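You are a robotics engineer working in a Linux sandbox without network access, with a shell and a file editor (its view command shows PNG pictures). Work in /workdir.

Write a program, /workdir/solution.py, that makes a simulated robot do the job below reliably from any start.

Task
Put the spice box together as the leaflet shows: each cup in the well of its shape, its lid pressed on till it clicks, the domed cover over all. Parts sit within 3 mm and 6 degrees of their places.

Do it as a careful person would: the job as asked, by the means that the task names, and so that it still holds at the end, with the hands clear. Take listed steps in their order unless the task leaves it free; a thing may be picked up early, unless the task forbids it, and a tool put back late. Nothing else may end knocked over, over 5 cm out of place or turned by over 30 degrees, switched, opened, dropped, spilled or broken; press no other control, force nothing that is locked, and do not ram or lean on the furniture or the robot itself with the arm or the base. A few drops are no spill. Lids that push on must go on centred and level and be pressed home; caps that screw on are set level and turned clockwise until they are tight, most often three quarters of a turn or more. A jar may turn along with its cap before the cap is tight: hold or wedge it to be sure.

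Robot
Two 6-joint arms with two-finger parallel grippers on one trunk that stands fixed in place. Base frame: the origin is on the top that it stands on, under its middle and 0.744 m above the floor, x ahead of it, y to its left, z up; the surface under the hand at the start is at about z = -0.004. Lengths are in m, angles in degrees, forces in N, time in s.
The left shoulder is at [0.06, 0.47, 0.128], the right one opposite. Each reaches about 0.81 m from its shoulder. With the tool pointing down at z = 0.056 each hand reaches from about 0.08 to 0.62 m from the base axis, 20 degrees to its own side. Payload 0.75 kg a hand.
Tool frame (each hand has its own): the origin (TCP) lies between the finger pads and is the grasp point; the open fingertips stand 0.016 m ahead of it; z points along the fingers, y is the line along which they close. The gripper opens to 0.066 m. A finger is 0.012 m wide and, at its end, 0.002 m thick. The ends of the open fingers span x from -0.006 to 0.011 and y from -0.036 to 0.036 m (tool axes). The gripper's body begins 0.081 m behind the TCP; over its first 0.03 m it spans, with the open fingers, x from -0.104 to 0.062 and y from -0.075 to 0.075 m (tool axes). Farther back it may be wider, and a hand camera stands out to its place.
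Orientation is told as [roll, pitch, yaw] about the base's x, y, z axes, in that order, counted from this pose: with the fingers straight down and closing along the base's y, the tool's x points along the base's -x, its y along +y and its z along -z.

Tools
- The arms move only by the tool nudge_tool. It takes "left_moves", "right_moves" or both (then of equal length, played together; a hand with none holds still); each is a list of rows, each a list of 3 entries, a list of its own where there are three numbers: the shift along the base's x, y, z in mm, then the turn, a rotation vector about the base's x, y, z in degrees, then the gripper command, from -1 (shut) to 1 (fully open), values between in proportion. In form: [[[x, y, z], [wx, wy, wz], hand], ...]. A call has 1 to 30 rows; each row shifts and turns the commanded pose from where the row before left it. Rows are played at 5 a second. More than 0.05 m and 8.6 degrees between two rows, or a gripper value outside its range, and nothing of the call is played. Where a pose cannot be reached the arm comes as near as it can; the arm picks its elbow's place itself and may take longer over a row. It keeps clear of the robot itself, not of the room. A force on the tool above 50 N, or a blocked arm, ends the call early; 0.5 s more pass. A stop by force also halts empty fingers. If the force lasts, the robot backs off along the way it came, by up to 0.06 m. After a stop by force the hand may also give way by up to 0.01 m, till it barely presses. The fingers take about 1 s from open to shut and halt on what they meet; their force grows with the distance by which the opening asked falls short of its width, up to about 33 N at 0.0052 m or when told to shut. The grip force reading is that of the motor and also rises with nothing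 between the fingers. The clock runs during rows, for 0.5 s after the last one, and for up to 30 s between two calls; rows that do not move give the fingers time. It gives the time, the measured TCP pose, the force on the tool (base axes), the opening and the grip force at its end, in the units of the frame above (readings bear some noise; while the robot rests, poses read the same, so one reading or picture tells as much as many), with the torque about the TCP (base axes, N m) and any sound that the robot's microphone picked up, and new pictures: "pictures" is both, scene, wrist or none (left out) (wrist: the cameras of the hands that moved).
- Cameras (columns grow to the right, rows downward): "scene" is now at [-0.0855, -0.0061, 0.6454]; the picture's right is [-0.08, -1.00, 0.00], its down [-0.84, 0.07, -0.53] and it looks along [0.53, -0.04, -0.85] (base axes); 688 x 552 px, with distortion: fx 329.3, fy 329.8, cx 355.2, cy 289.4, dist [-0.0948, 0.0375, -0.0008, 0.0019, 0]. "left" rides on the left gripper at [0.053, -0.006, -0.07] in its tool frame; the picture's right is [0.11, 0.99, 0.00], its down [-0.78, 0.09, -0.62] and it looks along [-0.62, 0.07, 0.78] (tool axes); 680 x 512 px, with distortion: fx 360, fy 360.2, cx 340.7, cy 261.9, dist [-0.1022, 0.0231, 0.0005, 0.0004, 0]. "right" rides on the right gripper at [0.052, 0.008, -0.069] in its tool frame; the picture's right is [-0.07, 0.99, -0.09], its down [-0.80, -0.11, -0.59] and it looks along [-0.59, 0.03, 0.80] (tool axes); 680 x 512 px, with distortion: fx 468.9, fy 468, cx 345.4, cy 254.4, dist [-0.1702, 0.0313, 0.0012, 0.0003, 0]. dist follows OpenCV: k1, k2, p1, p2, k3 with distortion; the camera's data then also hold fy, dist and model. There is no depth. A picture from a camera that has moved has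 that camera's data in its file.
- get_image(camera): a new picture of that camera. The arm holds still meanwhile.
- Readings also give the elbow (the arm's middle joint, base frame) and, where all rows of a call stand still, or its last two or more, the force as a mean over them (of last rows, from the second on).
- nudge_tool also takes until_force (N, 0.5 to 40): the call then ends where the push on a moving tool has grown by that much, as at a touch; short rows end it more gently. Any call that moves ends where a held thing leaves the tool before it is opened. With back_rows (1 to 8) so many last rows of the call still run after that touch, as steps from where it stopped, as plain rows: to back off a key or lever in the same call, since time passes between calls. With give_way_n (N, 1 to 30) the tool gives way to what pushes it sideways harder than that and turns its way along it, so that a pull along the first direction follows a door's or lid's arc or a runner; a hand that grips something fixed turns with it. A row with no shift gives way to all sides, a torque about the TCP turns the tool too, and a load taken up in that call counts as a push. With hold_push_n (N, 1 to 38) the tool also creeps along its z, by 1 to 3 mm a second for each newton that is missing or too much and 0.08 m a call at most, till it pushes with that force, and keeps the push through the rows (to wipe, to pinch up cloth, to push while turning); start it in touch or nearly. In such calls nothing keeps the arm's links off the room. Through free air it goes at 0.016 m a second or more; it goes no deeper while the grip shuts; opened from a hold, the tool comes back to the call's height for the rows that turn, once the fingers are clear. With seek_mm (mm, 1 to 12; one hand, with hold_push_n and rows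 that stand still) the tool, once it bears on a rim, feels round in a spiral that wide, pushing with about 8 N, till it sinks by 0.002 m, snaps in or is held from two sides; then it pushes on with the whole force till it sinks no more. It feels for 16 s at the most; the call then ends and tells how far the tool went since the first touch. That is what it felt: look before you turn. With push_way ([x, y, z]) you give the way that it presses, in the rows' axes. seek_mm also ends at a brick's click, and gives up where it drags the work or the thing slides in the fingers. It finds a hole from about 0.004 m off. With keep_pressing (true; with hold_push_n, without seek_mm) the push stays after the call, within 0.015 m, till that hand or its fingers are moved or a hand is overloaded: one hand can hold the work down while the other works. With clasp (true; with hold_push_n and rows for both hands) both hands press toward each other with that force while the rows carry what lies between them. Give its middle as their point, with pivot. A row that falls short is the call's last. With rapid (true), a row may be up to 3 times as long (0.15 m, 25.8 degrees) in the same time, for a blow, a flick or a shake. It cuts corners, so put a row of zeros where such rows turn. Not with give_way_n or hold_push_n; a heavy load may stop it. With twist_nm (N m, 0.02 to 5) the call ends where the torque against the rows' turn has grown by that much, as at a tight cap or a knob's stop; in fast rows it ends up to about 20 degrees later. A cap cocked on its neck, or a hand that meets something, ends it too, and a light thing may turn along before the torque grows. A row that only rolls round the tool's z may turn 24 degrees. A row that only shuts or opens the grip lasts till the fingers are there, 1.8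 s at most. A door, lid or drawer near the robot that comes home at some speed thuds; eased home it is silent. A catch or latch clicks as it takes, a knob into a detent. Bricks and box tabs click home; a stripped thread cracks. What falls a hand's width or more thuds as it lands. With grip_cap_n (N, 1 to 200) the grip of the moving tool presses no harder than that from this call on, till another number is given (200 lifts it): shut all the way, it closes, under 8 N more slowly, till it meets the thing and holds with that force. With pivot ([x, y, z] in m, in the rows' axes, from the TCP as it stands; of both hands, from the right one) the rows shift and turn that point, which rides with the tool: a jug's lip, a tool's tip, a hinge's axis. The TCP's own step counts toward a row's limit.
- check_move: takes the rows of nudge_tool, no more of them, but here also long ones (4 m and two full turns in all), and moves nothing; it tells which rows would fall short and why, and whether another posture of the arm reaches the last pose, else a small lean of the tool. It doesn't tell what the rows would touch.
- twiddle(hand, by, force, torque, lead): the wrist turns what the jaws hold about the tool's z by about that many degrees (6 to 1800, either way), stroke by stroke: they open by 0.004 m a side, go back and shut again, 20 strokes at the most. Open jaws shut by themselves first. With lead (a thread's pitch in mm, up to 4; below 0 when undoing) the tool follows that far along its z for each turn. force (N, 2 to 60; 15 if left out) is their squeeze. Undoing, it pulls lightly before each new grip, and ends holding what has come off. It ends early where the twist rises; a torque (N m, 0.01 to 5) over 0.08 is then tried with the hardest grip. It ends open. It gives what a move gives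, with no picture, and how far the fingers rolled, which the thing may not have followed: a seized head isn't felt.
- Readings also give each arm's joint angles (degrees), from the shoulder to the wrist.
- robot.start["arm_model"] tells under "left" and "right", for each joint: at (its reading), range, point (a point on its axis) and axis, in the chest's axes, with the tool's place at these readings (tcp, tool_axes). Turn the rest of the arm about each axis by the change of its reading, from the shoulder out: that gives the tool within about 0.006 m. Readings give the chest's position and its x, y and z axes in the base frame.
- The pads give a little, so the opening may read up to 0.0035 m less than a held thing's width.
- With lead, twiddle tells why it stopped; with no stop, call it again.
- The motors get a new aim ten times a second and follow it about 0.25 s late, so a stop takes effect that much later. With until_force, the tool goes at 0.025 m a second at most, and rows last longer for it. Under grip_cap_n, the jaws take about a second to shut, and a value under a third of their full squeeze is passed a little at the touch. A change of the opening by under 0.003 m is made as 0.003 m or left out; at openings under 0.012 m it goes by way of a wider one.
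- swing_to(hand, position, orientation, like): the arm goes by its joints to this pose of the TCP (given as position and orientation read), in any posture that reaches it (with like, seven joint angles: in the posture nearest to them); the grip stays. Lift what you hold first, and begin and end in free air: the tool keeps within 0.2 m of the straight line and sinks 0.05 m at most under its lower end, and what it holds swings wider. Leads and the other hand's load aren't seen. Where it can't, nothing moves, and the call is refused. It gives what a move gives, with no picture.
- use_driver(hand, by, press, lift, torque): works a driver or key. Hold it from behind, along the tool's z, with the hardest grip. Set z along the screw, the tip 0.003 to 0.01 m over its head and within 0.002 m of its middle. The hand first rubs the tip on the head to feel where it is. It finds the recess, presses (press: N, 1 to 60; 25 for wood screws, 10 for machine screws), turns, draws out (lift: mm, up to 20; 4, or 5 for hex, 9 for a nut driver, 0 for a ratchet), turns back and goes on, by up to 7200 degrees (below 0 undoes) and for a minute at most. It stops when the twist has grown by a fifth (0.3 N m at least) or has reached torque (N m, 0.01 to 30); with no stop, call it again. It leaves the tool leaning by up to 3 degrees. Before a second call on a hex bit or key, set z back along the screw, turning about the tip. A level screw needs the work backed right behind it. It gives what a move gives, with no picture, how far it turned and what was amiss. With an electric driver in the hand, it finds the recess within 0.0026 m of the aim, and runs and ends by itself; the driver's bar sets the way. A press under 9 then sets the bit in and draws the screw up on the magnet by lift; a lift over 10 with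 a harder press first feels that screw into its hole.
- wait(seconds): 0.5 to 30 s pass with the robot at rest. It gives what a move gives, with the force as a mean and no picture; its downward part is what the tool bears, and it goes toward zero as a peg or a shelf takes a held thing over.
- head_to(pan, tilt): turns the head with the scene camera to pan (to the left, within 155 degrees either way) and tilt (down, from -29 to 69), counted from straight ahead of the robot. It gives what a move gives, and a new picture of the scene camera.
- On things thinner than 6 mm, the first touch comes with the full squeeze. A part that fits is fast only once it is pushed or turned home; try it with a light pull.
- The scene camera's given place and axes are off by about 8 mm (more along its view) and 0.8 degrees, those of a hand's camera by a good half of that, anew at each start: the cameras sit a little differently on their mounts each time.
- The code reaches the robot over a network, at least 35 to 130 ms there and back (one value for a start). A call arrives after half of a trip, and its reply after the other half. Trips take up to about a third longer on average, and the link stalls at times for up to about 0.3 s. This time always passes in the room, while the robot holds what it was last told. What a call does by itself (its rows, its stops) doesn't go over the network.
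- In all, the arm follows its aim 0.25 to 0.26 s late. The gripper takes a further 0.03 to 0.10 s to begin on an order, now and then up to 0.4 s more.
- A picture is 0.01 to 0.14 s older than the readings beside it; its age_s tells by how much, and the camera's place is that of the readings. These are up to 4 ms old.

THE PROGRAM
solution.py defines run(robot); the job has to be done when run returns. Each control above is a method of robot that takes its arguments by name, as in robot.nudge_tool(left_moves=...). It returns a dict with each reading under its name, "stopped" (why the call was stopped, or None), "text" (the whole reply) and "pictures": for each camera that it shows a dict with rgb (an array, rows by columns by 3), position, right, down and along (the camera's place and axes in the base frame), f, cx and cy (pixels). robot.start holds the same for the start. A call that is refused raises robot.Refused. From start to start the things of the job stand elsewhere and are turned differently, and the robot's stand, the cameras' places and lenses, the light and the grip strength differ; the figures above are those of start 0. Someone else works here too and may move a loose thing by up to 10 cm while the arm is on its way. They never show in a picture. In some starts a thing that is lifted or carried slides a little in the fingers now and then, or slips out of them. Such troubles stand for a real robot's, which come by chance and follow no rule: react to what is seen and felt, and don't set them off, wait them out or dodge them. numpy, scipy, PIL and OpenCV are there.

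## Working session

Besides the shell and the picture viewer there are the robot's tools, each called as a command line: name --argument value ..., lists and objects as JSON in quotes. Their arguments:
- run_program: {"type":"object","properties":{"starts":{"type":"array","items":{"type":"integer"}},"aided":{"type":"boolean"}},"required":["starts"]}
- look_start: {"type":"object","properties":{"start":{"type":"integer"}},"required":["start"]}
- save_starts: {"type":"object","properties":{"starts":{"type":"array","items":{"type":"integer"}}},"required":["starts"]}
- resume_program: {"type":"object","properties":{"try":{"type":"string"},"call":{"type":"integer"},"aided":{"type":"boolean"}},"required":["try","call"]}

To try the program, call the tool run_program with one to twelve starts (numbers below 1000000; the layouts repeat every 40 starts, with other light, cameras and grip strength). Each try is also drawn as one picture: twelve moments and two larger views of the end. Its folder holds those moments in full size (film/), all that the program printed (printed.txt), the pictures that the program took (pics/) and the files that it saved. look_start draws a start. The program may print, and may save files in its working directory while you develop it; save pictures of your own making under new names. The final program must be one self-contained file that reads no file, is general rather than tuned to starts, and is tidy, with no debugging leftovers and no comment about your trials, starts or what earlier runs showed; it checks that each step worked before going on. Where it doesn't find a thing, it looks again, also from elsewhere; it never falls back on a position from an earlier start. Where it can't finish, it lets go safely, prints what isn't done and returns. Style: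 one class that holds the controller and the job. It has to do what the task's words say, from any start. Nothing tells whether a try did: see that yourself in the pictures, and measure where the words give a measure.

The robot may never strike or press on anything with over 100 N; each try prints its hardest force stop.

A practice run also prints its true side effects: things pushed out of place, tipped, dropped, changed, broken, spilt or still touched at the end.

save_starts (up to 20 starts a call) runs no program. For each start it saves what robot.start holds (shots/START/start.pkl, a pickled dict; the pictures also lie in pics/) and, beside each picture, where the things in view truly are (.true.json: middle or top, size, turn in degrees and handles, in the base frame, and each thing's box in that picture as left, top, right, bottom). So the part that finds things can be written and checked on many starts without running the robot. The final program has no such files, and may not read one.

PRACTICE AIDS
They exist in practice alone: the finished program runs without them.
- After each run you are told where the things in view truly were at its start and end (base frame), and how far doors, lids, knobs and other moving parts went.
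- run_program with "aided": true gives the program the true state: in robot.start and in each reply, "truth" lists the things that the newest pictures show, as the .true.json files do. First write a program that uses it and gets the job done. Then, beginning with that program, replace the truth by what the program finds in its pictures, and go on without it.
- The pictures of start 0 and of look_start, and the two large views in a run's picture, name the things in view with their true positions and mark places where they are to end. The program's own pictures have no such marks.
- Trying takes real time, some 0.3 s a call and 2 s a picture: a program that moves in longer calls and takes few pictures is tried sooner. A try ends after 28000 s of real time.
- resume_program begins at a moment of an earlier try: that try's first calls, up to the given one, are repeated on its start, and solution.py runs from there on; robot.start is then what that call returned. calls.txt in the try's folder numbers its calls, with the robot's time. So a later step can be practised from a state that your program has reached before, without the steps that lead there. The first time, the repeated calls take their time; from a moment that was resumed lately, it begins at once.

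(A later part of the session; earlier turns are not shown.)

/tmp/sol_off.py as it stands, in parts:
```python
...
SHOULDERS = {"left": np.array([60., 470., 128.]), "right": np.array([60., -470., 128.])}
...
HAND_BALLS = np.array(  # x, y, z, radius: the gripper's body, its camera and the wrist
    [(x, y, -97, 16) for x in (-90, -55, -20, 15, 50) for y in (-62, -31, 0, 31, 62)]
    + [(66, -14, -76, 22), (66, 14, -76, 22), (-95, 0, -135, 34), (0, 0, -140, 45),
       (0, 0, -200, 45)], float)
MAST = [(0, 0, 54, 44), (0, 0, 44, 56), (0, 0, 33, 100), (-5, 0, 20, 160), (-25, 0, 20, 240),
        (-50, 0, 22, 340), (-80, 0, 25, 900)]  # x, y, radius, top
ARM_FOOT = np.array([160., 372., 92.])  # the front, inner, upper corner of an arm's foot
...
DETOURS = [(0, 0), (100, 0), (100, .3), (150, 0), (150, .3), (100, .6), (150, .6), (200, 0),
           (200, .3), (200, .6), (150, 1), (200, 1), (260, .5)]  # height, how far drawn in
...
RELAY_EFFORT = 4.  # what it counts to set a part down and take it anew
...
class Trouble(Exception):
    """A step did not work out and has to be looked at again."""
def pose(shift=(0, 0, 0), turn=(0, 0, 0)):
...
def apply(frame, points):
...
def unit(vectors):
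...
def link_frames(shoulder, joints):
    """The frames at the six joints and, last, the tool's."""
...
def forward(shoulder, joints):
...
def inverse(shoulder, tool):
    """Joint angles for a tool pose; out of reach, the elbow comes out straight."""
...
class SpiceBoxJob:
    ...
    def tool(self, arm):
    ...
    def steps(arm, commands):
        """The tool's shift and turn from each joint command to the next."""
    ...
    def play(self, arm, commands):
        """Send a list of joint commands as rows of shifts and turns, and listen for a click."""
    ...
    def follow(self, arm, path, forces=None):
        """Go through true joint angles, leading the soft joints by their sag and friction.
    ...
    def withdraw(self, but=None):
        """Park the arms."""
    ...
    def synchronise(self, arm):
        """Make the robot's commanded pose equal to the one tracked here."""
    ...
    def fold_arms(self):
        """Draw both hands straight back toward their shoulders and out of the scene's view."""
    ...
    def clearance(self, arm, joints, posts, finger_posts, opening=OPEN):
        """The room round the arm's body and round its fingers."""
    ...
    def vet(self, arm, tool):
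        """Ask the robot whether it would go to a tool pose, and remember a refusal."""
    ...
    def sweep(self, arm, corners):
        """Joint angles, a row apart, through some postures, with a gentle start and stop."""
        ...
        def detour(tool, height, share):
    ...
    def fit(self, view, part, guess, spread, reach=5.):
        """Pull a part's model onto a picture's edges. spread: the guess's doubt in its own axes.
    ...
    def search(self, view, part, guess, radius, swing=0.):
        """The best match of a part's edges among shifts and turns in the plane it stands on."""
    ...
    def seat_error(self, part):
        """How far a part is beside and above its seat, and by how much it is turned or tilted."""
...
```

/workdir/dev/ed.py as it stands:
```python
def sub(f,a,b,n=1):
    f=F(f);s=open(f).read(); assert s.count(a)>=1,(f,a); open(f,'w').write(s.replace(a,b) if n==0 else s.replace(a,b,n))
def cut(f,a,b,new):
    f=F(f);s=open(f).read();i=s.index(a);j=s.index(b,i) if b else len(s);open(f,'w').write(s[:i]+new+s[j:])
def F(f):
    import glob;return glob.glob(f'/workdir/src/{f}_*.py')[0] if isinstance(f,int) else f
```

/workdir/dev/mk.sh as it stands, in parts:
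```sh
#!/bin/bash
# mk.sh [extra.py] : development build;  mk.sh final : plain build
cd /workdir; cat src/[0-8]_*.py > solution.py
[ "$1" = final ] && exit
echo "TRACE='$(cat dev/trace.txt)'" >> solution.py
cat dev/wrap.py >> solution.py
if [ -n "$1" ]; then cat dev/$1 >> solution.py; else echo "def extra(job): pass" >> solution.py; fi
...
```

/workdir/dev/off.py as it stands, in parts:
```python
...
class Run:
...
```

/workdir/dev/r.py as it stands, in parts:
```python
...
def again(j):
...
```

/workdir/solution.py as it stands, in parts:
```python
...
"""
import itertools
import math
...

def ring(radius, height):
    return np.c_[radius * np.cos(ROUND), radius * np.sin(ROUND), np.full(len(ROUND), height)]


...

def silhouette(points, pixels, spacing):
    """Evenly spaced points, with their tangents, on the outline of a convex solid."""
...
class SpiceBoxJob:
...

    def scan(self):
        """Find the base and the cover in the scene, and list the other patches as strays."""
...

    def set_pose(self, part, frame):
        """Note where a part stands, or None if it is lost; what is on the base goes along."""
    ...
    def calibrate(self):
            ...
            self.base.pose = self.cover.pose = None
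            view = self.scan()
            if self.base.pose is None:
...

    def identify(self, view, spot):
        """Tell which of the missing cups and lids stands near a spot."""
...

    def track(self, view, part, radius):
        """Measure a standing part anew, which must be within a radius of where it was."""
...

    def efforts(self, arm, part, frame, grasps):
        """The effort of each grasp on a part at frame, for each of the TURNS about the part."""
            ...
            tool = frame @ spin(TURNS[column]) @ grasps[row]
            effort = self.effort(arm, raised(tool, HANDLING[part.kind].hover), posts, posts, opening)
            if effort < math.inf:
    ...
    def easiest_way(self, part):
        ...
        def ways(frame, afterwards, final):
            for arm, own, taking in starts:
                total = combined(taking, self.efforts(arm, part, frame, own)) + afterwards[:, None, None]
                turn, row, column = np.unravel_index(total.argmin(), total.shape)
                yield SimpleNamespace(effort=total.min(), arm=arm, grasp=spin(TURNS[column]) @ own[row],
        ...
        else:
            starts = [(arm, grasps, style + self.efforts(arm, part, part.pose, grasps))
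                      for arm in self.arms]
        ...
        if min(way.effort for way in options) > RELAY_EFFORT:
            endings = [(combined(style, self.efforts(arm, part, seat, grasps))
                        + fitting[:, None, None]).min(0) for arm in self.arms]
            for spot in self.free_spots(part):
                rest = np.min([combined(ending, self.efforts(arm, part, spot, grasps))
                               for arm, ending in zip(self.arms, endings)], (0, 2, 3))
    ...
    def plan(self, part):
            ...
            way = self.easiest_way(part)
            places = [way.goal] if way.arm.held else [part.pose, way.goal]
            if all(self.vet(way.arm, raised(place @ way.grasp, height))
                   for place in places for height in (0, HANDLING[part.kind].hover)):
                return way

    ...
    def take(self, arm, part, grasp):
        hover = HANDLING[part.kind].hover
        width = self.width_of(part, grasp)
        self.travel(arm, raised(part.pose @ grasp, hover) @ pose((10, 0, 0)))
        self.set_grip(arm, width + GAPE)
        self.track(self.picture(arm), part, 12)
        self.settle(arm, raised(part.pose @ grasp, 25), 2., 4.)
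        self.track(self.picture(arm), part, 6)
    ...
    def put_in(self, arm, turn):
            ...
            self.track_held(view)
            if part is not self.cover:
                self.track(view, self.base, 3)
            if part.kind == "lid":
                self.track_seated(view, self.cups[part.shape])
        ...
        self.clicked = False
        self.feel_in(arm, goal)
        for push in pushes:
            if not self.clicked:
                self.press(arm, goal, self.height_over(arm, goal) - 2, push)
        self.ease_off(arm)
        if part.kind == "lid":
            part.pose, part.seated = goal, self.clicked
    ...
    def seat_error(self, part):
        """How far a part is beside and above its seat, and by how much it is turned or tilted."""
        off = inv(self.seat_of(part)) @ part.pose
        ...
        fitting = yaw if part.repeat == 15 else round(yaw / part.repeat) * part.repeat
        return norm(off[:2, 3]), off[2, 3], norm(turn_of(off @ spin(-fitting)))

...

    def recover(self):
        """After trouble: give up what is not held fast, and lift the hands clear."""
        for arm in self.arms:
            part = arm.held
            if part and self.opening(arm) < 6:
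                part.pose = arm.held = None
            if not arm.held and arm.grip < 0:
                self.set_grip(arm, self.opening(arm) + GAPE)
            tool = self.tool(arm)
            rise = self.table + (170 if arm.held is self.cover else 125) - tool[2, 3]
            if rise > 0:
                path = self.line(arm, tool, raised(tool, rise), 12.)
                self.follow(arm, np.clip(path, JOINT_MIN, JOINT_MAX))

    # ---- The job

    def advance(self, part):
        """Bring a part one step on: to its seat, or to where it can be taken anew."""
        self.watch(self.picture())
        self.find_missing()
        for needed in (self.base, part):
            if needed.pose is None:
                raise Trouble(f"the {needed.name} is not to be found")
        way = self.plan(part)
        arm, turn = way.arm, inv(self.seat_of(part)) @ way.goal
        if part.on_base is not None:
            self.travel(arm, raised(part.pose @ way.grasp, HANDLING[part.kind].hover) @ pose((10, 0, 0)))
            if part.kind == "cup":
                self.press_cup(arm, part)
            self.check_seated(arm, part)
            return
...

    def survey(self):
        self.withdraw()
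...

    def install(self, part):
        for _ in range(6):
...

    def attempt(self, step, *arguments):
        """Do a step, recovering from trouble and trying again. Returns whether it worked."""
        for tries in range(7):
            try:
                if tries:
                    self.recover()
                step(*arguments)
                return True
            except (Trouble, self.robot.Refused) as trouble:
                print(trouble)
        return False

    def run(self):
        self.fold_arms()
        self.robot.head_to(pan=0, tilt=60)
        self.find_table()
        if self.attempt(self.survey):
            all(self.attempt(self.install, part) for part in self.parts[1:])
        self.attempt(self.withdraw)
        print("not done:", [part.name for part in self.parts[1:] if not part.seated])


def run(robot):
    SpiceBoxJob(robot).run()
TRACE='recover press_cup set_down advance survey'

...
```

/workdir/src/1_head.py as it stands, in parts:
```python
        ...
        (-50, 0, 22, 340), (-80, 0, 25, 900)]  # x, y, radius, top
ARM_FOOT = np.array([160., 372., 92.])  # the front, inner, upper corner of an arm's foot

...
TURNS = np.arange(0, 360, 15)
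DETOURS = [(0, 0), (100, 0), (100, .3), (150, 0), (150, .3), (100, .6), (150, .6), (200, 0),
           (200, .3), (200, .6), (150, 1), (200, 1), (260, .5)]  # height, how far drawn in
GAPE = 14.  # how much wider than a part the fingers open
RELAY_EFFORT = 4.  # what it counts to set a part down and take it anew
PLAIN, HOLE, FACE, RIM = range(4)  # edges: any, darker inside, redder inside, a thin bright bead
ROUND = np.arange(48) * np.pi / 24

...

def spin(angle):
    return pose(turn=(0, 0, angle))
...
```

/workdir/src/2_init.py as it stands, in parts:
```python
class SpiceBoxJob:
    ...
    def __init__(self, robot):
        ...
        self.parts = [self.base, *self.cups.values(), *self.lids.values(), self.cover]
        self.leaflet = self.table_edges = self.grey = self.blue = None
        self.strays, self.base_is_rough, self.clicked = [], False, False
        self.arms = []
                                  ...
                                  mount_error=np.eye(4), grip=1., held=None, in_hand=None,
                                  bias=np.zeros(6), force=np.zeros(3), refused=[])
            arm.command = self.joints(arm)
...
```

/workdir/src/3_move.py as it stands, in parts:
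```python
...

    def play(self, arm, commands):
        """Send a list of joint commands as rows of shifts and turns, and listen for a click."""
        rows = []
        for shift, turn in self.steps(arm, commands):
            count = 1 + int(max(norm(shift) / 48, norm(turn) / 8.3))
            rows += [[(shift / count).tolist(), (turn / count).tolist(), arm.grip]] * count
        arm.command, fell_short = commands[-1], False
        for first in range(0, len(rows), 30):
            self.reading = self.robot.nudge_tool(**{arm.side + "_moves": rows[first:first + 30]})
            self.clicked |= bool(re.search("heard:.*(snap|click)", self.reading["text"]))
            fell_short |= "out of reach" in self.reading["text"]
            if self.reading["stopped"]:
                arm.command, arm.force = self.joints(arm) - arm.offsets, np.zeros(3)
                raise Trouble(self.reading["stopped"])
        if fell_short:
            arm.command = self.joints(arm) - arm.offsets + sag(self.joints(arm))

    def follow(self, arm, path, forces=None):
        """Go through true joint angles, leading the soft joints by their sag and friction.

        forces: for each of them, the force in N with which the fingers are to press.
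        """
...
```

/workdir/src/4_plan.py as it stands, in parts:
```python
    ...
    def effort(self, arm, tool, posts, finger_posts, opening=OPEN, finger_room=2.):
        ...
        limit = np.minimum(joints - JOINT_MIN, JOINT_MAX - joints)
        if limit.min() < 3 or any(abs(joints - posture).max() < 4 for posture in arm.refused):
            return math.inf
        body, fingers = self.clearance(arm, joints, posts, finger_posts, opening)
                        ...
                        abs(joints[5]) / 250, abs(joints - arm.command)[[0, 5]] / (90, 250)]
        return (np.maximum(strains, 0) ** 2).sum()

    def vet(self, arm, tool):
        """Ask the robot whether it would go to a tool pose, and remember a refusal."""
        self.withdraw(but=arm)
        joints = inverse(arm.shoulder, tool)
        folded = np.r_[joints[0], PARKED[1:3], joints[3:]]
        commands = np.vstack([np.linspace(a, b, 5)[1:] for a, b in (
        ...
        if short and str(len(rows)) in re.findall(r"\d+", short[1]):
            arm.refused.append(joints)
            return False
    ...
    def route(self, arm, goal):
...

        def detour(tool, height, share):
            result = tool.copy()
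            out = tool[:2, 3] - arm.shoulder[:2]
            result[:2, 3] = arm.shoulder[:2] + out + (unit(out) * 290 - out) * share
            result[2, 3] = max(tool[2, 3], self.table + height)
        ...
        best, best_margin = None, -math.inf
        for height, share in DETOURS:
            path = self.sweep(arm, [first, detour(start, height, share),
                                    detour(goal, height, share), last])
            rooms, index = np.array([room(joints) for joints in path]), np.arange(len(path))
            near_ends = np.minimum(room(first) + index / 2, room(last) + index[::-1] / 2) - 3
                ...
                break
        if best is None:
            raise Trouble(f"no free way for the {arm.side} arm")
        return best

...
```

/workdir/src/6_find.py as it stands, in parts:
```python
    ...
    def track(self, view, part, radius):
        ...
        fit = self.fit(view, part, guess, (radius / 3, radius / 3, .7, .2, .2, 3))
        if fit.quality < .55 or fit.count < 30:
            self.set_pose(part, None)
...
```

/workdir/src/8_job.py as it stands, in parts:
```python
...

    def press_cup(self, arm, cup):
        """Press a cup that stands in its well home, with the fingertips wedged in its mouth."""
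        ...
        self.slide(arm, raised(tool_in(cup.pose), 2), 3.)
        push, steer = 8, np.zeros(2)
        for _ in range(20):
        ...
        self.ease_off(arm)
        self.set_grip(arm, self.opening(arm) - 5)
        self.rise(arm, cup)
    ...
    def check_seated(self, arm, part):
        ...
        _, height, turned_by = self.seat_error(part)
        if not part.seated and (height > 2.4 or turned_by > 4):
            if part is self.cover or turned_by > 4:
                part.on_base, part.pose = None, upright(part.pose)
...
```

View /tmp/m.png

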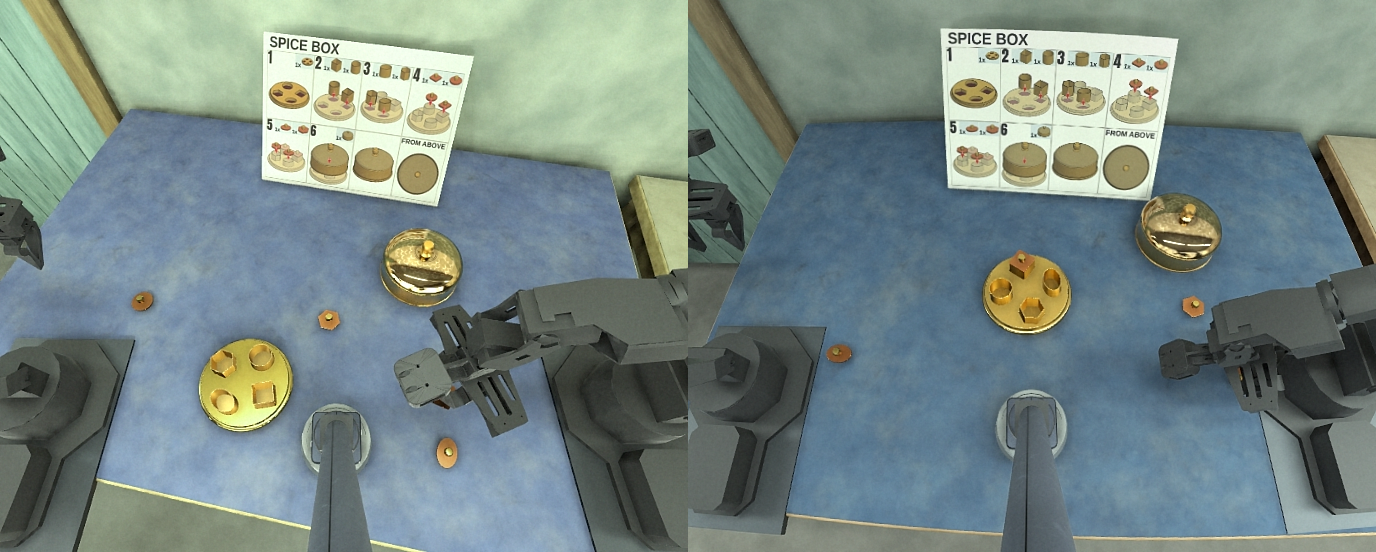

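```bash
cd /workdir/dev; cat > d1.py <<'E'
from off import *
R=Run('018_start6');t0=0
for n,name,k,o in R.calls:
    if 356<=n<=378 and name=='nudge_tool' and 'right_moves' in k:
        rows=k['right_moves']
        print(n,len(rows),'dt %.1f'%(o['t']-t0),'first',np.array(rows[0][0]),np.array(rows[0][1]),'sum',np.sum([r[0] for r in rows],0),'pos',np.array(o['right_position'])*1000,o['right_orientation'],np.array(o['right_joint angles']),o['stopped'])
    t0=o.get('t',t0)
E
python3 d1.py; sed -n '363,367p' ../runs/018_start6/calls.txt | cut -c1-300
```

```text
363 17 dt 15.8 first [-10.92  -2.08  -2.94] [-0.56  0.23  0.08] sum [-213.86 -346.28  -43.54] pos [  72.3 -342.7   71.1] [0.0, 37.3, 87.0] [ 85.7  -6.    0.  138.5  -0.8  84.8  -1. ] None
364 3 dt 1.6 first [0. 0. 0.] [0. 0. 0.] sum [0. 0. 0.] pos [  72.2 -342.7   71.1] [0.0, 37.3, 87.0] [ 85.7  -6.1   0.  138.5  -0.7  84.8  -1. ] None
366 6 dt 0.8 first [-0.42 -2.59 -7.05] [-1.12  0.1  -0.03] sum [ -2.27  -0.9  -24.99] pos [  72.2 -342.7   71.1] [0.0, 37.3, 87.0] [ 85.7  -6.1   0.  138.5  -0.7  84.8  -1. ] None
367 6 dt 0.8 first [-0.49 -3.53 -8.24] [-1.32  0.12 -0.03] sum [ -2.67  -1.93 -26.13] pos [  72.2 -342.7   71.1] [0.0, 37.3, 87.0] [ 85.7  -6.1   0.  138.5  -0.7  84.8  -1. ] None
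368 6 dt 0.7 first [-0.85 -4.46 -9.43] [-1.52  0.19 -0.09] sum [ -3.17  -2.98 -27.26] pos [  72.2 -342.7   71.1] [0.0, 37.3, 87.0] [ 85.7  -6.1   0.  138.5  -0.7  84.8  -1. ] None
369 6 dt 0.8 first [ -1.24  -5.41 -10.61] [-1.71  0.27 -0.15] sum [ -3.67  -4.03 -28.38] pos [  72.2 -342.7   71.1] [0.0, 37.3, 87.0] [ 85.7  -6.1   0.  138.5  -0.7  84.8  -1. ] None
370 3 dt 1.3 first [0. 0. 0.] [0. 0. 0.] sum [0. 0. 0.] pos [  72.1 -342.7   71.1] [0.1, 37.3, 87.0] [ 85.7  -6.1   0.  138.5  -0.7  84.8  -1. ] None
371 6 dt 0.8 first [-1.22 -0.54  8.99] [ 0.23  0.28 -0.16] sum [-1.23 -0.75 54.33] pos [  71.7 -344.3   74.9] [0.1, 37.4, 87.0] [ 85.7  -6.8   0.  138.5  -0.7  85.7  -1. ] None
377 5 dt 6.8 first [-0.33 -3.63 -3.47] [-1.08  0.1  -0.  ] sum [-1.23 -7.23 -7.93] pos [  71.6 -344.6   75.2] [0.1, 37.5, 87.0] [ 85.7  -6.8   0.  138.5  -0.7  85.8  -1. ] None
378 3 dt 1.4 first [0. 0. 0.] [0. 0. 0.] sum [0. 0. 0.] pos [  71.4 -344.6   75.4] [0.2, 37.3, 86.9] [ 85.7  -7.    0.  138.5  -0.6  85.8  -1. ] None
363 527.4 s nudge_tool
364 529.0 s nudge_tool
365 529.0 s get_image
366 529.8 s nudge_tool
367 530.6 s nudge_tool
```

```bash
cd /workdir/dev; cat > x6.py <<'E'
def extra(job): pass
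def probe(j):
    j.fold_arms();arm=j.arms[1]
    print([ (x['range']) for x in j.robot.start['arm_model']['right']['joints']] if 'joints' in j.robot.start['arm_model']['right'] else j.robot.start['arm_model']['right'].keys())
    for sh in (-20,-5,10):
        for pitch in (40,70,90):
            out=[]
            for roll in (0,90,160):
                lo,hi=110.,165.
                for _ in range(6):
                    mid=(lo+hi)/2
                    if j.vet(arm,forward(arm.shoulder,np.array([85,sh,mid,0,pitch,roll]))): lo=mid
                    else: hi=mid
                out.append('%.1f %s'%(lo,forward(arm.shoulder,np.array([85,sh,lo,0,pitch,roll]))[1:3,3].round()))
            print(sh,pitch,out)
Dev.run=probe
E
./mk.sh x6.py
```

```text
(no output)
```

run_program --starts '[6]' --aided true

```text
start 6: the program ran to its end; ended at 17 s after 166 calls; force stops 0; side effects: none; picture: runs/019_start6/film.png
truly, at the start (base frame, m): spice box base middle [0.232, 0.006, 0.006], turned -35.0 degrees; round spice cup middle [0.239, 0.284, 0.015], turned -23.0 degrees; square spice cup middle [0.312, 0.231, 0.015], turned 158.0 degrees; hexagonal spice cup middle [0.058, 0.147, 0.015], turned 103.0 degrees; oval spice cup middle [0.415, -0.025, 0.015], turned 26.0 degrees; domed cover middle [0.35, -0.286, 0.046], turned 85.0 degrees; round copper lid middle [0.069, -0.342, 0.008], turned -85.0 degrees; square copper lid middle [0.343, -0.144, 0.008], turned -118.0 degrees; hexagonal copper lid middle [0.2, -0.289, 0.008], turned -74.0 degrees; oval copper lid middle [0.118, 0.326, 0.008], turned -95.0 degrees; leaflet middle [0.559, -0.049, 0.132], turned -96.0 degrees
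truly, at the end (base frame, m): spice box base middle [0.232, 0.006, 0.006], turned -35.0 degrees; round spice cup middle [0.239, 0.284, 0.015], turned -23.0 degrees; square spice cup middle [0.312, 0.231, 0.015], turned 158.0 degrees; hexagonal spice cup middle [0.058, 0.147, 0.015], turned 103.0 degrees; oval spice cup middle [0.415, -0.025, 0.015], turned 26.0 degrees; domed cover middle [0.35, -0.286, 0.046], turned 85.0 degrees; round copper lid middle [0.069, -0.342, 0.008], turned -85.0 degrees; square copper lid middle [0.343, -0.144, 0.008], turned -118.0 degrees; hexagonal copper lid middle [0.2, -0.289, 0.008], turned -74.0 degrees; oval copper lid middle [0.118, 0.326, 0.008], turned -95.0 degrees
dict_keys(['at', 'range', 'point', 'axis', 'slides', 'tcp', 'tool_axes'])
-20 40 ['149.5 [-308.   28.]', '147.0 [-291.   41.]', '147.8 [-296.   36.]']
-20 70 ['140.1 [-350.   69.]', '135.8 [-325.   86.]', '138.4 [-340.   75.]']
-20 90 ['135.8 [-392.  105.]', '133.2 [-378.  114.]', '134.9 [-387.  108.]']
-5 40 ['145.2 [-306.    2.]', '141.8 [-281.   15.]', '145.2 [-306.    2.]']
-5 70 ['136.6 [-347.   48.]', '132.3 [-318.   60.]', '135.8 [-341.   50.]']
-5 90 ['128.9 [-360.  100.]', '130.6 [-370.   96.]', '129.8 [-364.   98.]']
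10 40 ['142.7 [-323.  -32.]', '140.1 [-303.  -27.]', '138.4 [-289.  -24.]']
10 70 ['134.1 [-353.   21.]', '129.8 [-323.   27.]', '133.2 [-347.   22.]']
10 90 ['124.6 [-344.   76.]', '127.2 [-360.   74.]', '123.8 [-339.   78.]']
```

```bash
cd /workdir/dev; cat > d2.py <<'E'
from off import *
R=Run('018_start6');R.view(365);j=R.job;arm=j.arms[1];arm.shoulder=SHOULDERS['right']
D={(-20,40):[149.5,147,147.8],(-20,70):[140.1,135.8,138.4],(-20,90):[135.8,133.2,134.9],(-5,40):[145.2,141.8,145.2],(-5,70):[136.6,132.3,135.8],(-5,90):[128.9,130.6,129.8],(10,40):[142.7,140.1,138.4],(10,70):[134.1,129.8,133.2],(10,90):[124.6,127.2,123.8]}
for (sh,p),E in D.items():
    for roll,e in zip((0,90,160),E):
        q=np.array([85,sh,e,0,p,roll]);F=link_frames(arm.shoulder,q);T=F[-1]
        H=apply(T,HAND_BALLS[:,:3]);r=HAND_BALLS[:,3]
        U=apply(inv(F[1]@pose(turn=(0,-11.3,0))),H)
        d=norm(U-np.clip(U,(0,-28,0),(0,28,300)),axis=1)-r
        off=(np.c_[H[:,0],abs(H[:,1]),H[:,2]]-ARM_FOOT)*(1,-1,1)
        motors = np.array([[*(arm.shoulder + y * F[0][:3, 1])[:2], 32, 200] for y in (-28, 0, 28)])
        print(sh,p,roll,'upper %.0f'%d.min(),HAND_BALLS[d.argmin()],U[d.argmin()].round(),'foot %.0f'%(norm(np.maximum(off,0),axis=1)-r).min(),'clear',np.round(j.clearance(arm,q,np.array(MAST,float),np.array(MAST,float))))
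E
python3 d2.py
```

```text
-20 40 0 upper 70 [ 66.  14. -76.  22.] [ 53.  14. -76.] foot -22 clear [-23.  32.]
-20 40 90 upper 82 [-20. -62. -97.  16.] [ 80. -20. -57.] foot 13 clear [13.  4.]
-20 40 160 upper 29 [ -95.    0. -135.   34.] [ 61. -32. -12.] foot 1 clear [-7. 38.]
-20 70 0 upper 51 [ 66. -14. -76.  22.] [ 72. -14. -13.] foot 41 clear [16.  6.]
-20 70 90 upper 96 [-20. -62. -97.  16.] [112. -20.   4.] foot 63 clear [46.  4.]
-20 70 160 upper 48 [-90. -62. -97.  16.] [64. 27. 30.] foot 68 clear [-8. 16.]
-20 90 0 upper 61 [ 66. -14. -76.  22.] [ 83. -14.  36.] foot 82 clear [ 0. -1.]
-20 90 90 upper 99 [ 15. -62. -97.  16.] [115.  15.  47.] foot 74 clear [26. 19.]
-20 90 160 upper 67 [-90. -62. -97.  16.] [83. 27. 81.] foot 72 clear [11. -7.]
-5 40 0 upper 88 [ 66. -14. -76.  22.] [ 81. -14. -75.] foot -22 clear [-23.  42.]
-5 40 90 upper 108 [-20. -62. -97.  16.] [112. -20. -54.] foot 7 clear [ 7. 20.]
-5 40 160 upper 43 [ -95.    0. -135.   34.] [ 76. -32. -12.] foot -8 clear [-8. 37.]
-5 70 0 upper 70 [ 66. -14. -76.  22.] [ 91. -14. -11.] foot 29 clear [29.  8.]
-5 70 90 upper 113 [-20. -62. -97.  16.] [129. -20.   7.] foot 60 clear [60.  9.]
-5 70 160 upper 61 [-90. -62. -97.  16.] [77. 27. 30.] foot 51 clear [17. 16.]
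-5 90 0 upper 93 [ 66. -14. -76.  22.] [115. -14.  41.] foot 86 clear [46. -1.]
-5 90 90 upper 110 [-20. -62. -97.  16.] [126. -20.  49.] foot 62 clear [59. 11.]
-5 90 160 upper 86 [-90. -62. -97.  16.] [102.  27.  84.] foot 84 clear [26. -3.]
10 40 0 upper 100 [ 66. -14. -76.  22.] [ 97. -14. -74.] foot -22 clear [-22.  32.]
10 40 90 upper 117 [-20. -62. -97.  16.] [122. -20. -52.] foot 1 clear [1. 9.]
10 40 160 upper 79 [ -95.    0. -135.   34.] [112. -32.  -8.] foot -16 clear [-20.  60.]
10 70 0 upper 83 [ 66. -14. -76.  22.] [105. -14. -10.] foot 7 clear [ 7. -1.]
10 70 90 upper 126 [-20. -62. -97.  16.] [142. -20.  11.] foot 45 clear [45.  9.]
10 70 160 upper 73 [-90. -62. -97.  16.] [89. 27. 31.] foot 33 clear [30.  8.]
10 90 0 upper 112 [ 66. -14. -76.  22.] [134. -14.  46.] foot 69 clear [69.  8.]
10 90 90 upper 125 [-20. -62. -97.  16.] [141. -20.  54.] foot 55 clear [55. -4.]
10 90 160 upper 108 [-90. -62. -97.  16.] [124.  27.  90.] foot 89 clear [68. 16.]
```

```bash
cd /workdir/dev; cp -r ../src /tmp/src_018; cat > /tmp/e.py <<'E'
import sys;sys.path.insert(0,'/workdir/dev')
from ed import *
sub(1,'ARM_FOOT = np.array([160., 372., 92.])','ARM_FOOT = np.array([160., 368., 92.])')
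cut(1,'DETOURS = ','GAPE','''DETOURS = [(0, 0, 0), (100, 0, 0), (100, .3, 0), (150, 0, 0), (150, .3, 0), (100, .6, 0),
           (150, .6, 0), (200, 0, 0), (200, .3, 0), (200, .6, 0), (130, 0, 70), (130, 0, 140),
           (170, .2, 140), (170, .2, 210), (150, 1, 0), (200, 1, 0),
           (260, .5, 0)]  # how high, how far drawn in toward the shoulder, how far forward
''')
sub(1,'''RELAY_EFFORT = 4.  # what it counts to set a part down and take it anew
''','''RELAY_EFFORT = 4.  # what it counts to set a part down and take it anew
SETBACK_EFFORT = 1.5  # what it counts to try a posture again after trouble in it
''')
sub(1,'''def spin(angle):''','''def backed(tool, distance):
    """A tool pose drawn back so that its camera keeps the place between the fingers in view."""
    return tool @ pose((max(distance - 25, 0) / 2, 0, -distance))


def spin(angle):''')
sub(2,'refused=[]','setbacks=[]')
cut(3,'    def play(','    def follow(','''    def play(self, arm, commands):
        """Send a list of joint commands as rows of shifts and turns, and listen for a click."""
        rows, origins = [], []
        for origin, (shift, turn) in zip((arm.command, *commands), self.steps(arm, commands)):
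            count = 1 + int(max(norm(shift) / 48, norm(turn) / 8.3))
            rows += [[(shift / count).tolist(), (turn / count).tolist(), arm.grip]] * count
            origins += [origin] * count
        for first in range(0, len(rows), 30):
            self.reading = self.robot.nudge_tool(**{arm.side + "_moves": rows[first:first + 30]})
            self.clicked |= bool(re.search("heard:.*(snap|click)", self.reading["text"]))
            short = re.search(r"out of reach.*?row (\\d+)", self.reading["text"])
            if self.reading["stopped"]:
                arm.command, arm.force = self.joints(arm) - arm.offsets, np.zeros(3)
                raise Trouble(self.reading["stopped"])
            if short:
                arm.command = origins[first + int(short[1]) - 1]
                self.synchronise(arm)
                raise Trouble(f"the {arm.side} arm is at its limit")
        arm.command = commands[-1]

''')
sub(4,'''        if limit.min() < 3 or any(abs(joints - posture).max() < 4 for posture in arm.refused):
''','''        if limit.min() < 3:
''')
sub(4,'''        return (np.maximum(strains, 0) ** 2).sum()
''','''        setbacks = [cost for posture, cost in arm.setbacks if abs(joints - posture).max() < 6]
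        return (np.maximum(strains, 0) ** 2).sum() + sum(setbacks)
''')
sub(4,'''        """Ask the robot whether it would go to a tool pose, and remember a refusal."""
        self.withdraw(but=arm)
        joints = inverse(arm.shoulder, tool)
''','''        """Ask the robot whether it would go a little past a tool pose, and remember a refusal."""
        self.withdraw(but=arm)
        joints = inverse(arm.shoulder, pose(5 * unit((arm.shoulder - tool[:3, 3]) * (1, 1, 0))) @ tool)
''')
sub(4,'arm.refused.append(joints)','arm.setbacks.append((joints, math.inf))')
sub(4,'''        def detour(tool, height, share):
            result = tool.copy()
            out = tool[:2, 3] - arm.shoulder[:2]
''','''        def detour(tool, height, share, ahead):
            result = tool.copy()
            out = tool[:2, 3] - arm.shoulder[:2] + (ahead, 0)
''')
sub(4,'''        for height, share in DETOURS:
            path = self.sweep(arm, [first, detour(start, height, share),
                                    detour(goal, height, share), last])
''','''        for amounts in DETOURS:
            path = self.sweep(arm, [first, detour(start, *amounts), detour(goal, *amounts), last])
''')
sub(4,'''        if best is None:
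''','''        if best is None:
            arm.setbacks.append((last, 2 * RELAY_EFFORT))
''')
sub(6,'fit.quality < .55 or fit.count < 30','fit.quality < .55 or fit.count < 10 + radius')
E
python3 /tmp/e.py; python3 sum.py 018 | grep ==; python3 sum.py 016 | grep ==
```

```text
== 018_start3 349 463s real 456 Fmax 41 checks 0 short 0 circles 0 relays 0
== 018_start5 437 709s real 682 Fmax 41 checks 0 short 0 circles 4 relays 1
== 018_start6 455 617s real 617 Fmax 47 checks 1 short 41 circles 3 relays 0
== 018_start8 528 734s real 709 Fmax 42 checks 0 short 0 circles 4 relays 0
== 018_start10 513 699s real 709 Fmax 41 checks 0 short 0 circles 1 relays 0
== 018_start11 547 733s real 750 Fmax 40 checks 0 short 0 circles 0 relays 2
== 016_start0 739 1171s real 1505 Fmax 36 checks 89 short 0 circles 0 relays 1
== 016_start3 1102 1816s real 2241 Fmax 47 checks 266 short 0 circles 1 relays 5
== 016_start4 895 1278s real 1710 Fmax 37 checks 165 short 0 circles 4 relays 2
== 016_start5 274 406s real 303 Fmax 39 checks 2 short 0 circles 0 relays 0
== 016_start6 1498 3298s real 4373 Fmax 41 checks 348 short 22 circles 2 relays 7
== 016_start7 632 734s real 660 Fmax 36 checks 37 short 0 circles 13 relays 0
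```

```bash
cd /workdir/dev; cat > /tmp/e.py <<'E'
import sys;sys.path.insert(0,'/workdir/dev')
from ed import *
cut(1,'def backed(','def spin(','')
sub(1,'''def ring(radius''','''def hovering(part, tool, empty=True):
    """Where the tool stops on its way to a pose at a part, with empty fingers or holding it."""
    height = HANDLING[part.kind].hover
    return tool @ pose((10, 0, -height)) if empty else raised(tool, height)


def ring(radius''')
# choosing
sub(7,'def efforts(self, arm, part, frame, grasps):','def efforts(self, arm, part, frame, grasps, empty):')
sub(7,'raised(tool, HANDLING[part.kind].hover), posts','hovering(part, tool, empty), posts')
sub(7,'''                total = combined(taking, self.efforts(arm, part, frame, own)) + afterwards[:, None, None]
''','''                putting = self.efforts(arm, part, frame, own, False)
                total = combined(taking, putting) + afterwards[:, None, None]
''')
sub(7,'self.efforts(arm, part, part.pose, grasps))','self.efforts(arm, part, part.pose, grasps, True))')
sub(7,'self.efforts(arm, part, seat, grasps))','self.efforts(arm, part, seat, grasps, False))')
sub(7,'self.efforts(arm, part, spot, grasps))','self.efforts(arm, part, spot, grasps, True))')
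cut(7,'            places = [way.goal]','                return way','''            ends = [(way.goal @ way.grasp, False), (part.pose @ way.grasp, True)]
            if all(self.vet(way.arm, tool) and self.vet(way.arm, hovering(part, tool, empty))
                   for tool, empty in ends[:1 if way.arm.held else 2]):
''')
# finding
cut(6,'    def scan(','    def set_pose(','''    def scan(self, view):
        """Find the base and the cover in a picture, and return the places of the other patches."""
        for part, swing, least in ((self.base, 180, .7), (self.cover, 0, .5), (self.base, 180, .7)):
            fits = []
            for pixels in self.brass_patches(view) if part.pose is None else []:
                points = to_plane(view, pixels, self.table + .45 * HEIGHTS[part.kind])[:, :2]
                for middle in disc_middles(points, 82):
                    guess = self.search(view, part, pose((*middle, self.table)), 36, swing)
                    fits.append(self.fit(view, part, guess, (9, 9, 4, .5, .5, 5), 2.))
            best = max(fits, key=lambda fit: fit.quality, default=None)
            if best and best.quality > least:
                self.set_pose(part, raised(best.pose, self.table - best.pose[2, 3]))
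                self.base_is_rough |= part is self.base
        return [to_plane(view, pixels, self.table + 15).mean(0)
                for pixels in self.brass_patches(view)]

    def scan_scene(self):
        """Look over the table with the arms out of the way; unknown things are kept as strays."""
        self.withdraw()
        view = self.picture()
        self.watch(view)
        self.strays = self.scan(view)
        return view

''')
sub(1,'''def silhouette(''','''def disc_middles(points, radius):
    """Where a disc may lie in a patch of points: in its middle, or at an end if it is long."""
    middle = points.mean(0)
    axes = np.linalg.svd(points - middle, full_matrices=False)[2]
    along, across = axes @ (points - middle).T
    ends = [along.min() + radius, along.max() - radius] if np.ptp(along) > 2.5 * radius else []
    return [middle + axes[0] * shift for shift in (0, *ends) if np.ptp(across) > radius]


def silhouette(''')
sub(6,'view = self.scan()','view = self.scan_scene()')
cut(6,'    def identify(','    def track(','''    def missing(self):
        return [part for part in self.parts if part.pose is None]

    def identify(self, view, spots, radius, spread):
        """Tell which of the missing cups and lids stands within a radius of one of some spots."""
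        fits = []
        for part, spot in itertools.product(self.missing(), spots):
            if part.shape:
                guess = self.search(view, part, pose(spot), radius, part.repeat // 30 * 15)
                fits.append(self.fit(view, part, guess, spread, 4.))
        best = max(fits, key=lambda fit: fit.quality * (fit.count > 70), default=None)
        if best and best.quality > .75 and best.count > 70:
            self.set_pose(best.part, best.pose)

    def inspect(self, spots, choice=0):
        """Take a close look at some spots on the table, as long as a part is missing."""
        for spot in sorted(spots, key=lambda spot: spot[1]):
            view = self.missing() and self.look_at(spot, (165, 220), choice)
            if view:
                self.identify(view, [(*spot[:2], self.table)], 24, (4, 4, 1.5, .5, .5, 6))

    def look_around(self, part):
        """Search with the hands' cameras on the base, and then all over the table."""
        view = self.base.pose is not None and self.look_at(self.base.pose[:3, 3], (200, 250))
        if view:
            levels = [raised(self.base.pose, height)[:3, 3] for height in (8, 16, 37)]
            self.identify(view, levels, 70, (4, 4, 4, 5, 5, 6))
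        grid = np.mgrid[-30:550:190, -475:500:190].reshape(2, -1).T
        for spot in grid[self.on_table(grid, 0)]:
            view = part.pose is None and self.look_at((*spot, self.table), (280, 220))
            if view:
                self.inspect(self.scan(view))

    def find(self, part):
        """Make sure of the places of a part and the base, looking again and from elsewhere."""
        self.watch(self.picture())
        for choice in (0, 5, 10):
            if self.missing():
                self.scan_scene()
                self.inspect(self.strays, choice)
        for needed in (self.base, part):
            if needed.pose is None:
                self.look_around(needed)
            if needed.pose is None:
                raise Trouble(f"the {needed.name} is not to be found")
        if not self.missing():
            self.strays = []
        view = self.base_is_rough and self.look_at(self.base.pose[:3, 3], (200, 250))
        if view:
            self.track(view, self.base, 24)
        self.base_is_rough = False

''')
# handling
sub(8,'''        hover = HANDLING[part.kind].hover
        width = self.width_of(part, grasp)
        self.travel(arm, raised(part.pose @ grasp, hover) @ pose((10, 0, 0)))
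''','''        width = self.width_of(part, grasp)
        self.travel(arm, hovering(part, part.pose @ grasp))
''')
sub(8,'self.settle(arm, raised(part.pose @ grasp, 25), 2., 4.)','self.settle(arm, part.pose @ grasp @ pose((0, 0, -25)), 2., 4.)')
sub(8,'''            if part is not self.cover:
                self.track(view, self.base, 3)
''','''            if part is self.cover:
                self.watch_base()
            else:
                self.track(view, self.base, 3)
''')
sub(6,'''    def scan(self''','''    def watch_base(self):
        """Check in the scene that the base is still under the cover, which hides it from the hand."""
        view = self.picture()
        self.watch(view)
        if self.base.pose is None or any(len(patch) > 300 for patch in self.brass_patches(view)):
            self.set_pose(self.base, None)
            raise Trouble("the base is not where it was")

    def scan(self''')
sub(8,'''        self.feel_in(arm, goal)
        for push in pushes:
            if not self.clicked:
                self.press(arm, goal, self.height_over(arm, goal) - 2, push)
        self.ease_off(arm)
''','''        with contextlib.suppress(Trouble):  # a stop ends the pressing; what came of it is checked
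            self.feel_in(arm, goal)
            for push in pushes:
                if not self.clicked:
                    self.press(arm, goal, self.height_over(arm, goal) - 2, push)
            self.ease_off(arm)
''')
sub(1,'import itertools','import contextlib\nimport itertools')
sub(8,'return norm(off[:2, 3]), off[2, 3], norm(','return norm(off[:2, 3]), max(off[2, 3], -3 - off[2, 3]), norm(')
sub(8,'"""How far a part is beside and above its seat, and by how much it is turned or tilted."""','"""How far a part is beside its seat and above or well below it, and how far it is turned."""')
cut(8,'    def recover(','    # ---- The job','''    def recover(self):
        """After trouble: give up what is not held fast, and lift the hands clear."""
        for arm in self.arms:
            part = arm.held
            arm.setbacks.append((self.joints(arm), SETBACK_EFFORT))
            self.base_is_rough |= part is self.cover
            if part and self.opening(arm) < 6:
                part.pose = arm.held = None
            if not arm.held and arm.grip == -1:
                self.set_grip(arm, self.opening(arm) + GAPE)
            tool = self.tool(arm)
            rise = self.table + (170 if part is self.cover else 125) - tool[2, 3]
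            if rise > 0:
                outward = unit((tool[:3, 3] - arm.shoulder) * (1, 1, 0))
                cramped = norm((tool[:3, 3] - arm.shoulder)[:2]) < 200
                goal = pose(outward * 25 * cramped) @ raised(tool, rise)
                self.follow(arm, np.clip(self.line(arm, tool, goal, 12.), JOINT_MIN, JOINT_MAX))

    def put_away(self):
        """Set down on the table whatever is still held, and park the arms."""
        for arm in self.arms:
            if arm.held:
                spots = self.free_spots(arm.held)
                table = np.vstack([self.efforts(arm, arm.held, spot, [inv(arm.in_hand)], False)
                                   for spot in spots])
                row, column = np.unravel_index(table.argmin(), table.shape)
                self.set_down(arm, spots[row] @ spin(TURNS[column]))
        self.withdraw()

''')
cut(8,'        self.watch(self.picture())\n        self.find_missing()','        way = self.plan(part)','        self.find(part)\n')
sub(8,'self.travel(arm, raised(part.pose @ way.grasp, HANDLING[part.kind].hover) @ pose((10, 0, 0)))','self.travel(arm, hovering(part, part.pose @ way.grasp))')
cut(8,'    def survey(','    def install(','''    def prepare(self):
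        self.fold_arms()
        self.robot.head_to(pan=0, tilt=60)
        self.find_table()

    def survey(self):
        self.calibrate()
        self.find_table()

''')
cut(8,'    def run(self):','\n\ndef run(robot)','''    def run(self):
        if self.attempt(self.prepare) and self.attempt(self.survey):
            for part in self.parts[1:]:
                if not self.attempt(self.install, part):
                    break
        self.attempt(self.put_away)
        undone = [part.name for part in self.parts if not part.seated]
        print("Not in place: " + ", ".join(undone) if undone else "The spice box is put together.")
''')
cut(8,'    def attempt(','    def run(self)','''    def attempt(self, step, *arguments):
        """Do a step, recovering from trouble and trying again. Returns whether it worked."""
        for _ in range(8):
            try:
                step(*arguments)
                return True
            except (Trouble, self.robot.Refused) as trouble:
                print("Trouble:", trouble)
            with contextlib.suppress(Trouble, self.robot.Refused):
                self.recover()
        return False

''')
E
python3 /tmp/e.py; cat trace.txt; ./mk.sh; grep -n "find_missing\|refused" ../solution.py
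```

```text
recover press_cup set_down advance survey
```

```bash
cd /workdir/dev; cat > /tmp/e.py <<'E'
import sys;sys.path.insert(0,'/workdir/dev')
from ed import *
sub(2,'self.leaflet = self.table_edges = self.grey = self.blue = None','self.leaflet = self.grey = self.blue = None')
sub(2,'self.strays, self.base_is_rough, self.clicked = [], False, False','self.table_edges, self.strays = [], []\n        self.base_is_rough = self.clicked = False')
sub(8,'''(height > 2.4 or turned_by > 4):
            if part is self.cover or turned_by > 4:''','''(height > 2.4 or turned_by > 5):
            if part is self.cover or turned_by > 5:''')
cut(8,'        push, steer = 8','        self.set_grip(arm, self.opening(arm) - 5)','''        with contextlib.suppress(Trouble):
            self.press_home(arm, seat)
''')
sub(8,'''    def press_cup(''','''    def press_home(self, arm, seat):
        """Press ever harder in small steps, steering against drift, until nothing gives any more."""
        push, steer = 8, np.zeros(2)
        for _ in range(20):
            height = self.height_over(arm, seat)
            self.press(arm, seat, height - 1.5, push, sideways=steer)
            drift = (self.tool(arm) @ arm.in_hand - seat)[:2, 3]
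            steer = -unit(drift) * np.clip(2.5 * (norm(drift) - .6), 0, push / 4)
            stalled = self.height_over(arm, seat) > height - .5
            if push < 47 and self.reading[arm.side + "_contact_force"][2] < 37:
                push += 4 if stalled else 2
            elif stalled:
                break
        self.ease_off(arm)

    def press_cup(''')
sub(6,'''            self.identify(view, levels, 70, (4, 4, 4, 5, 5, 6))
''','''            self.identify(view, levels, 70, (4, 4, 4, 5, 5, 6))
            if part.kind == "cup" and part.pose is not None and self.seat_error(part)[0] < 4:
                part.on_base = inv(self.base.pose) @ part.pose
''')
E
python3 /tmp/e.py; echo "recover press_cup set_down advance survey look_around" > trace.txt; ./mk.sh
```

```text
(no output)
```

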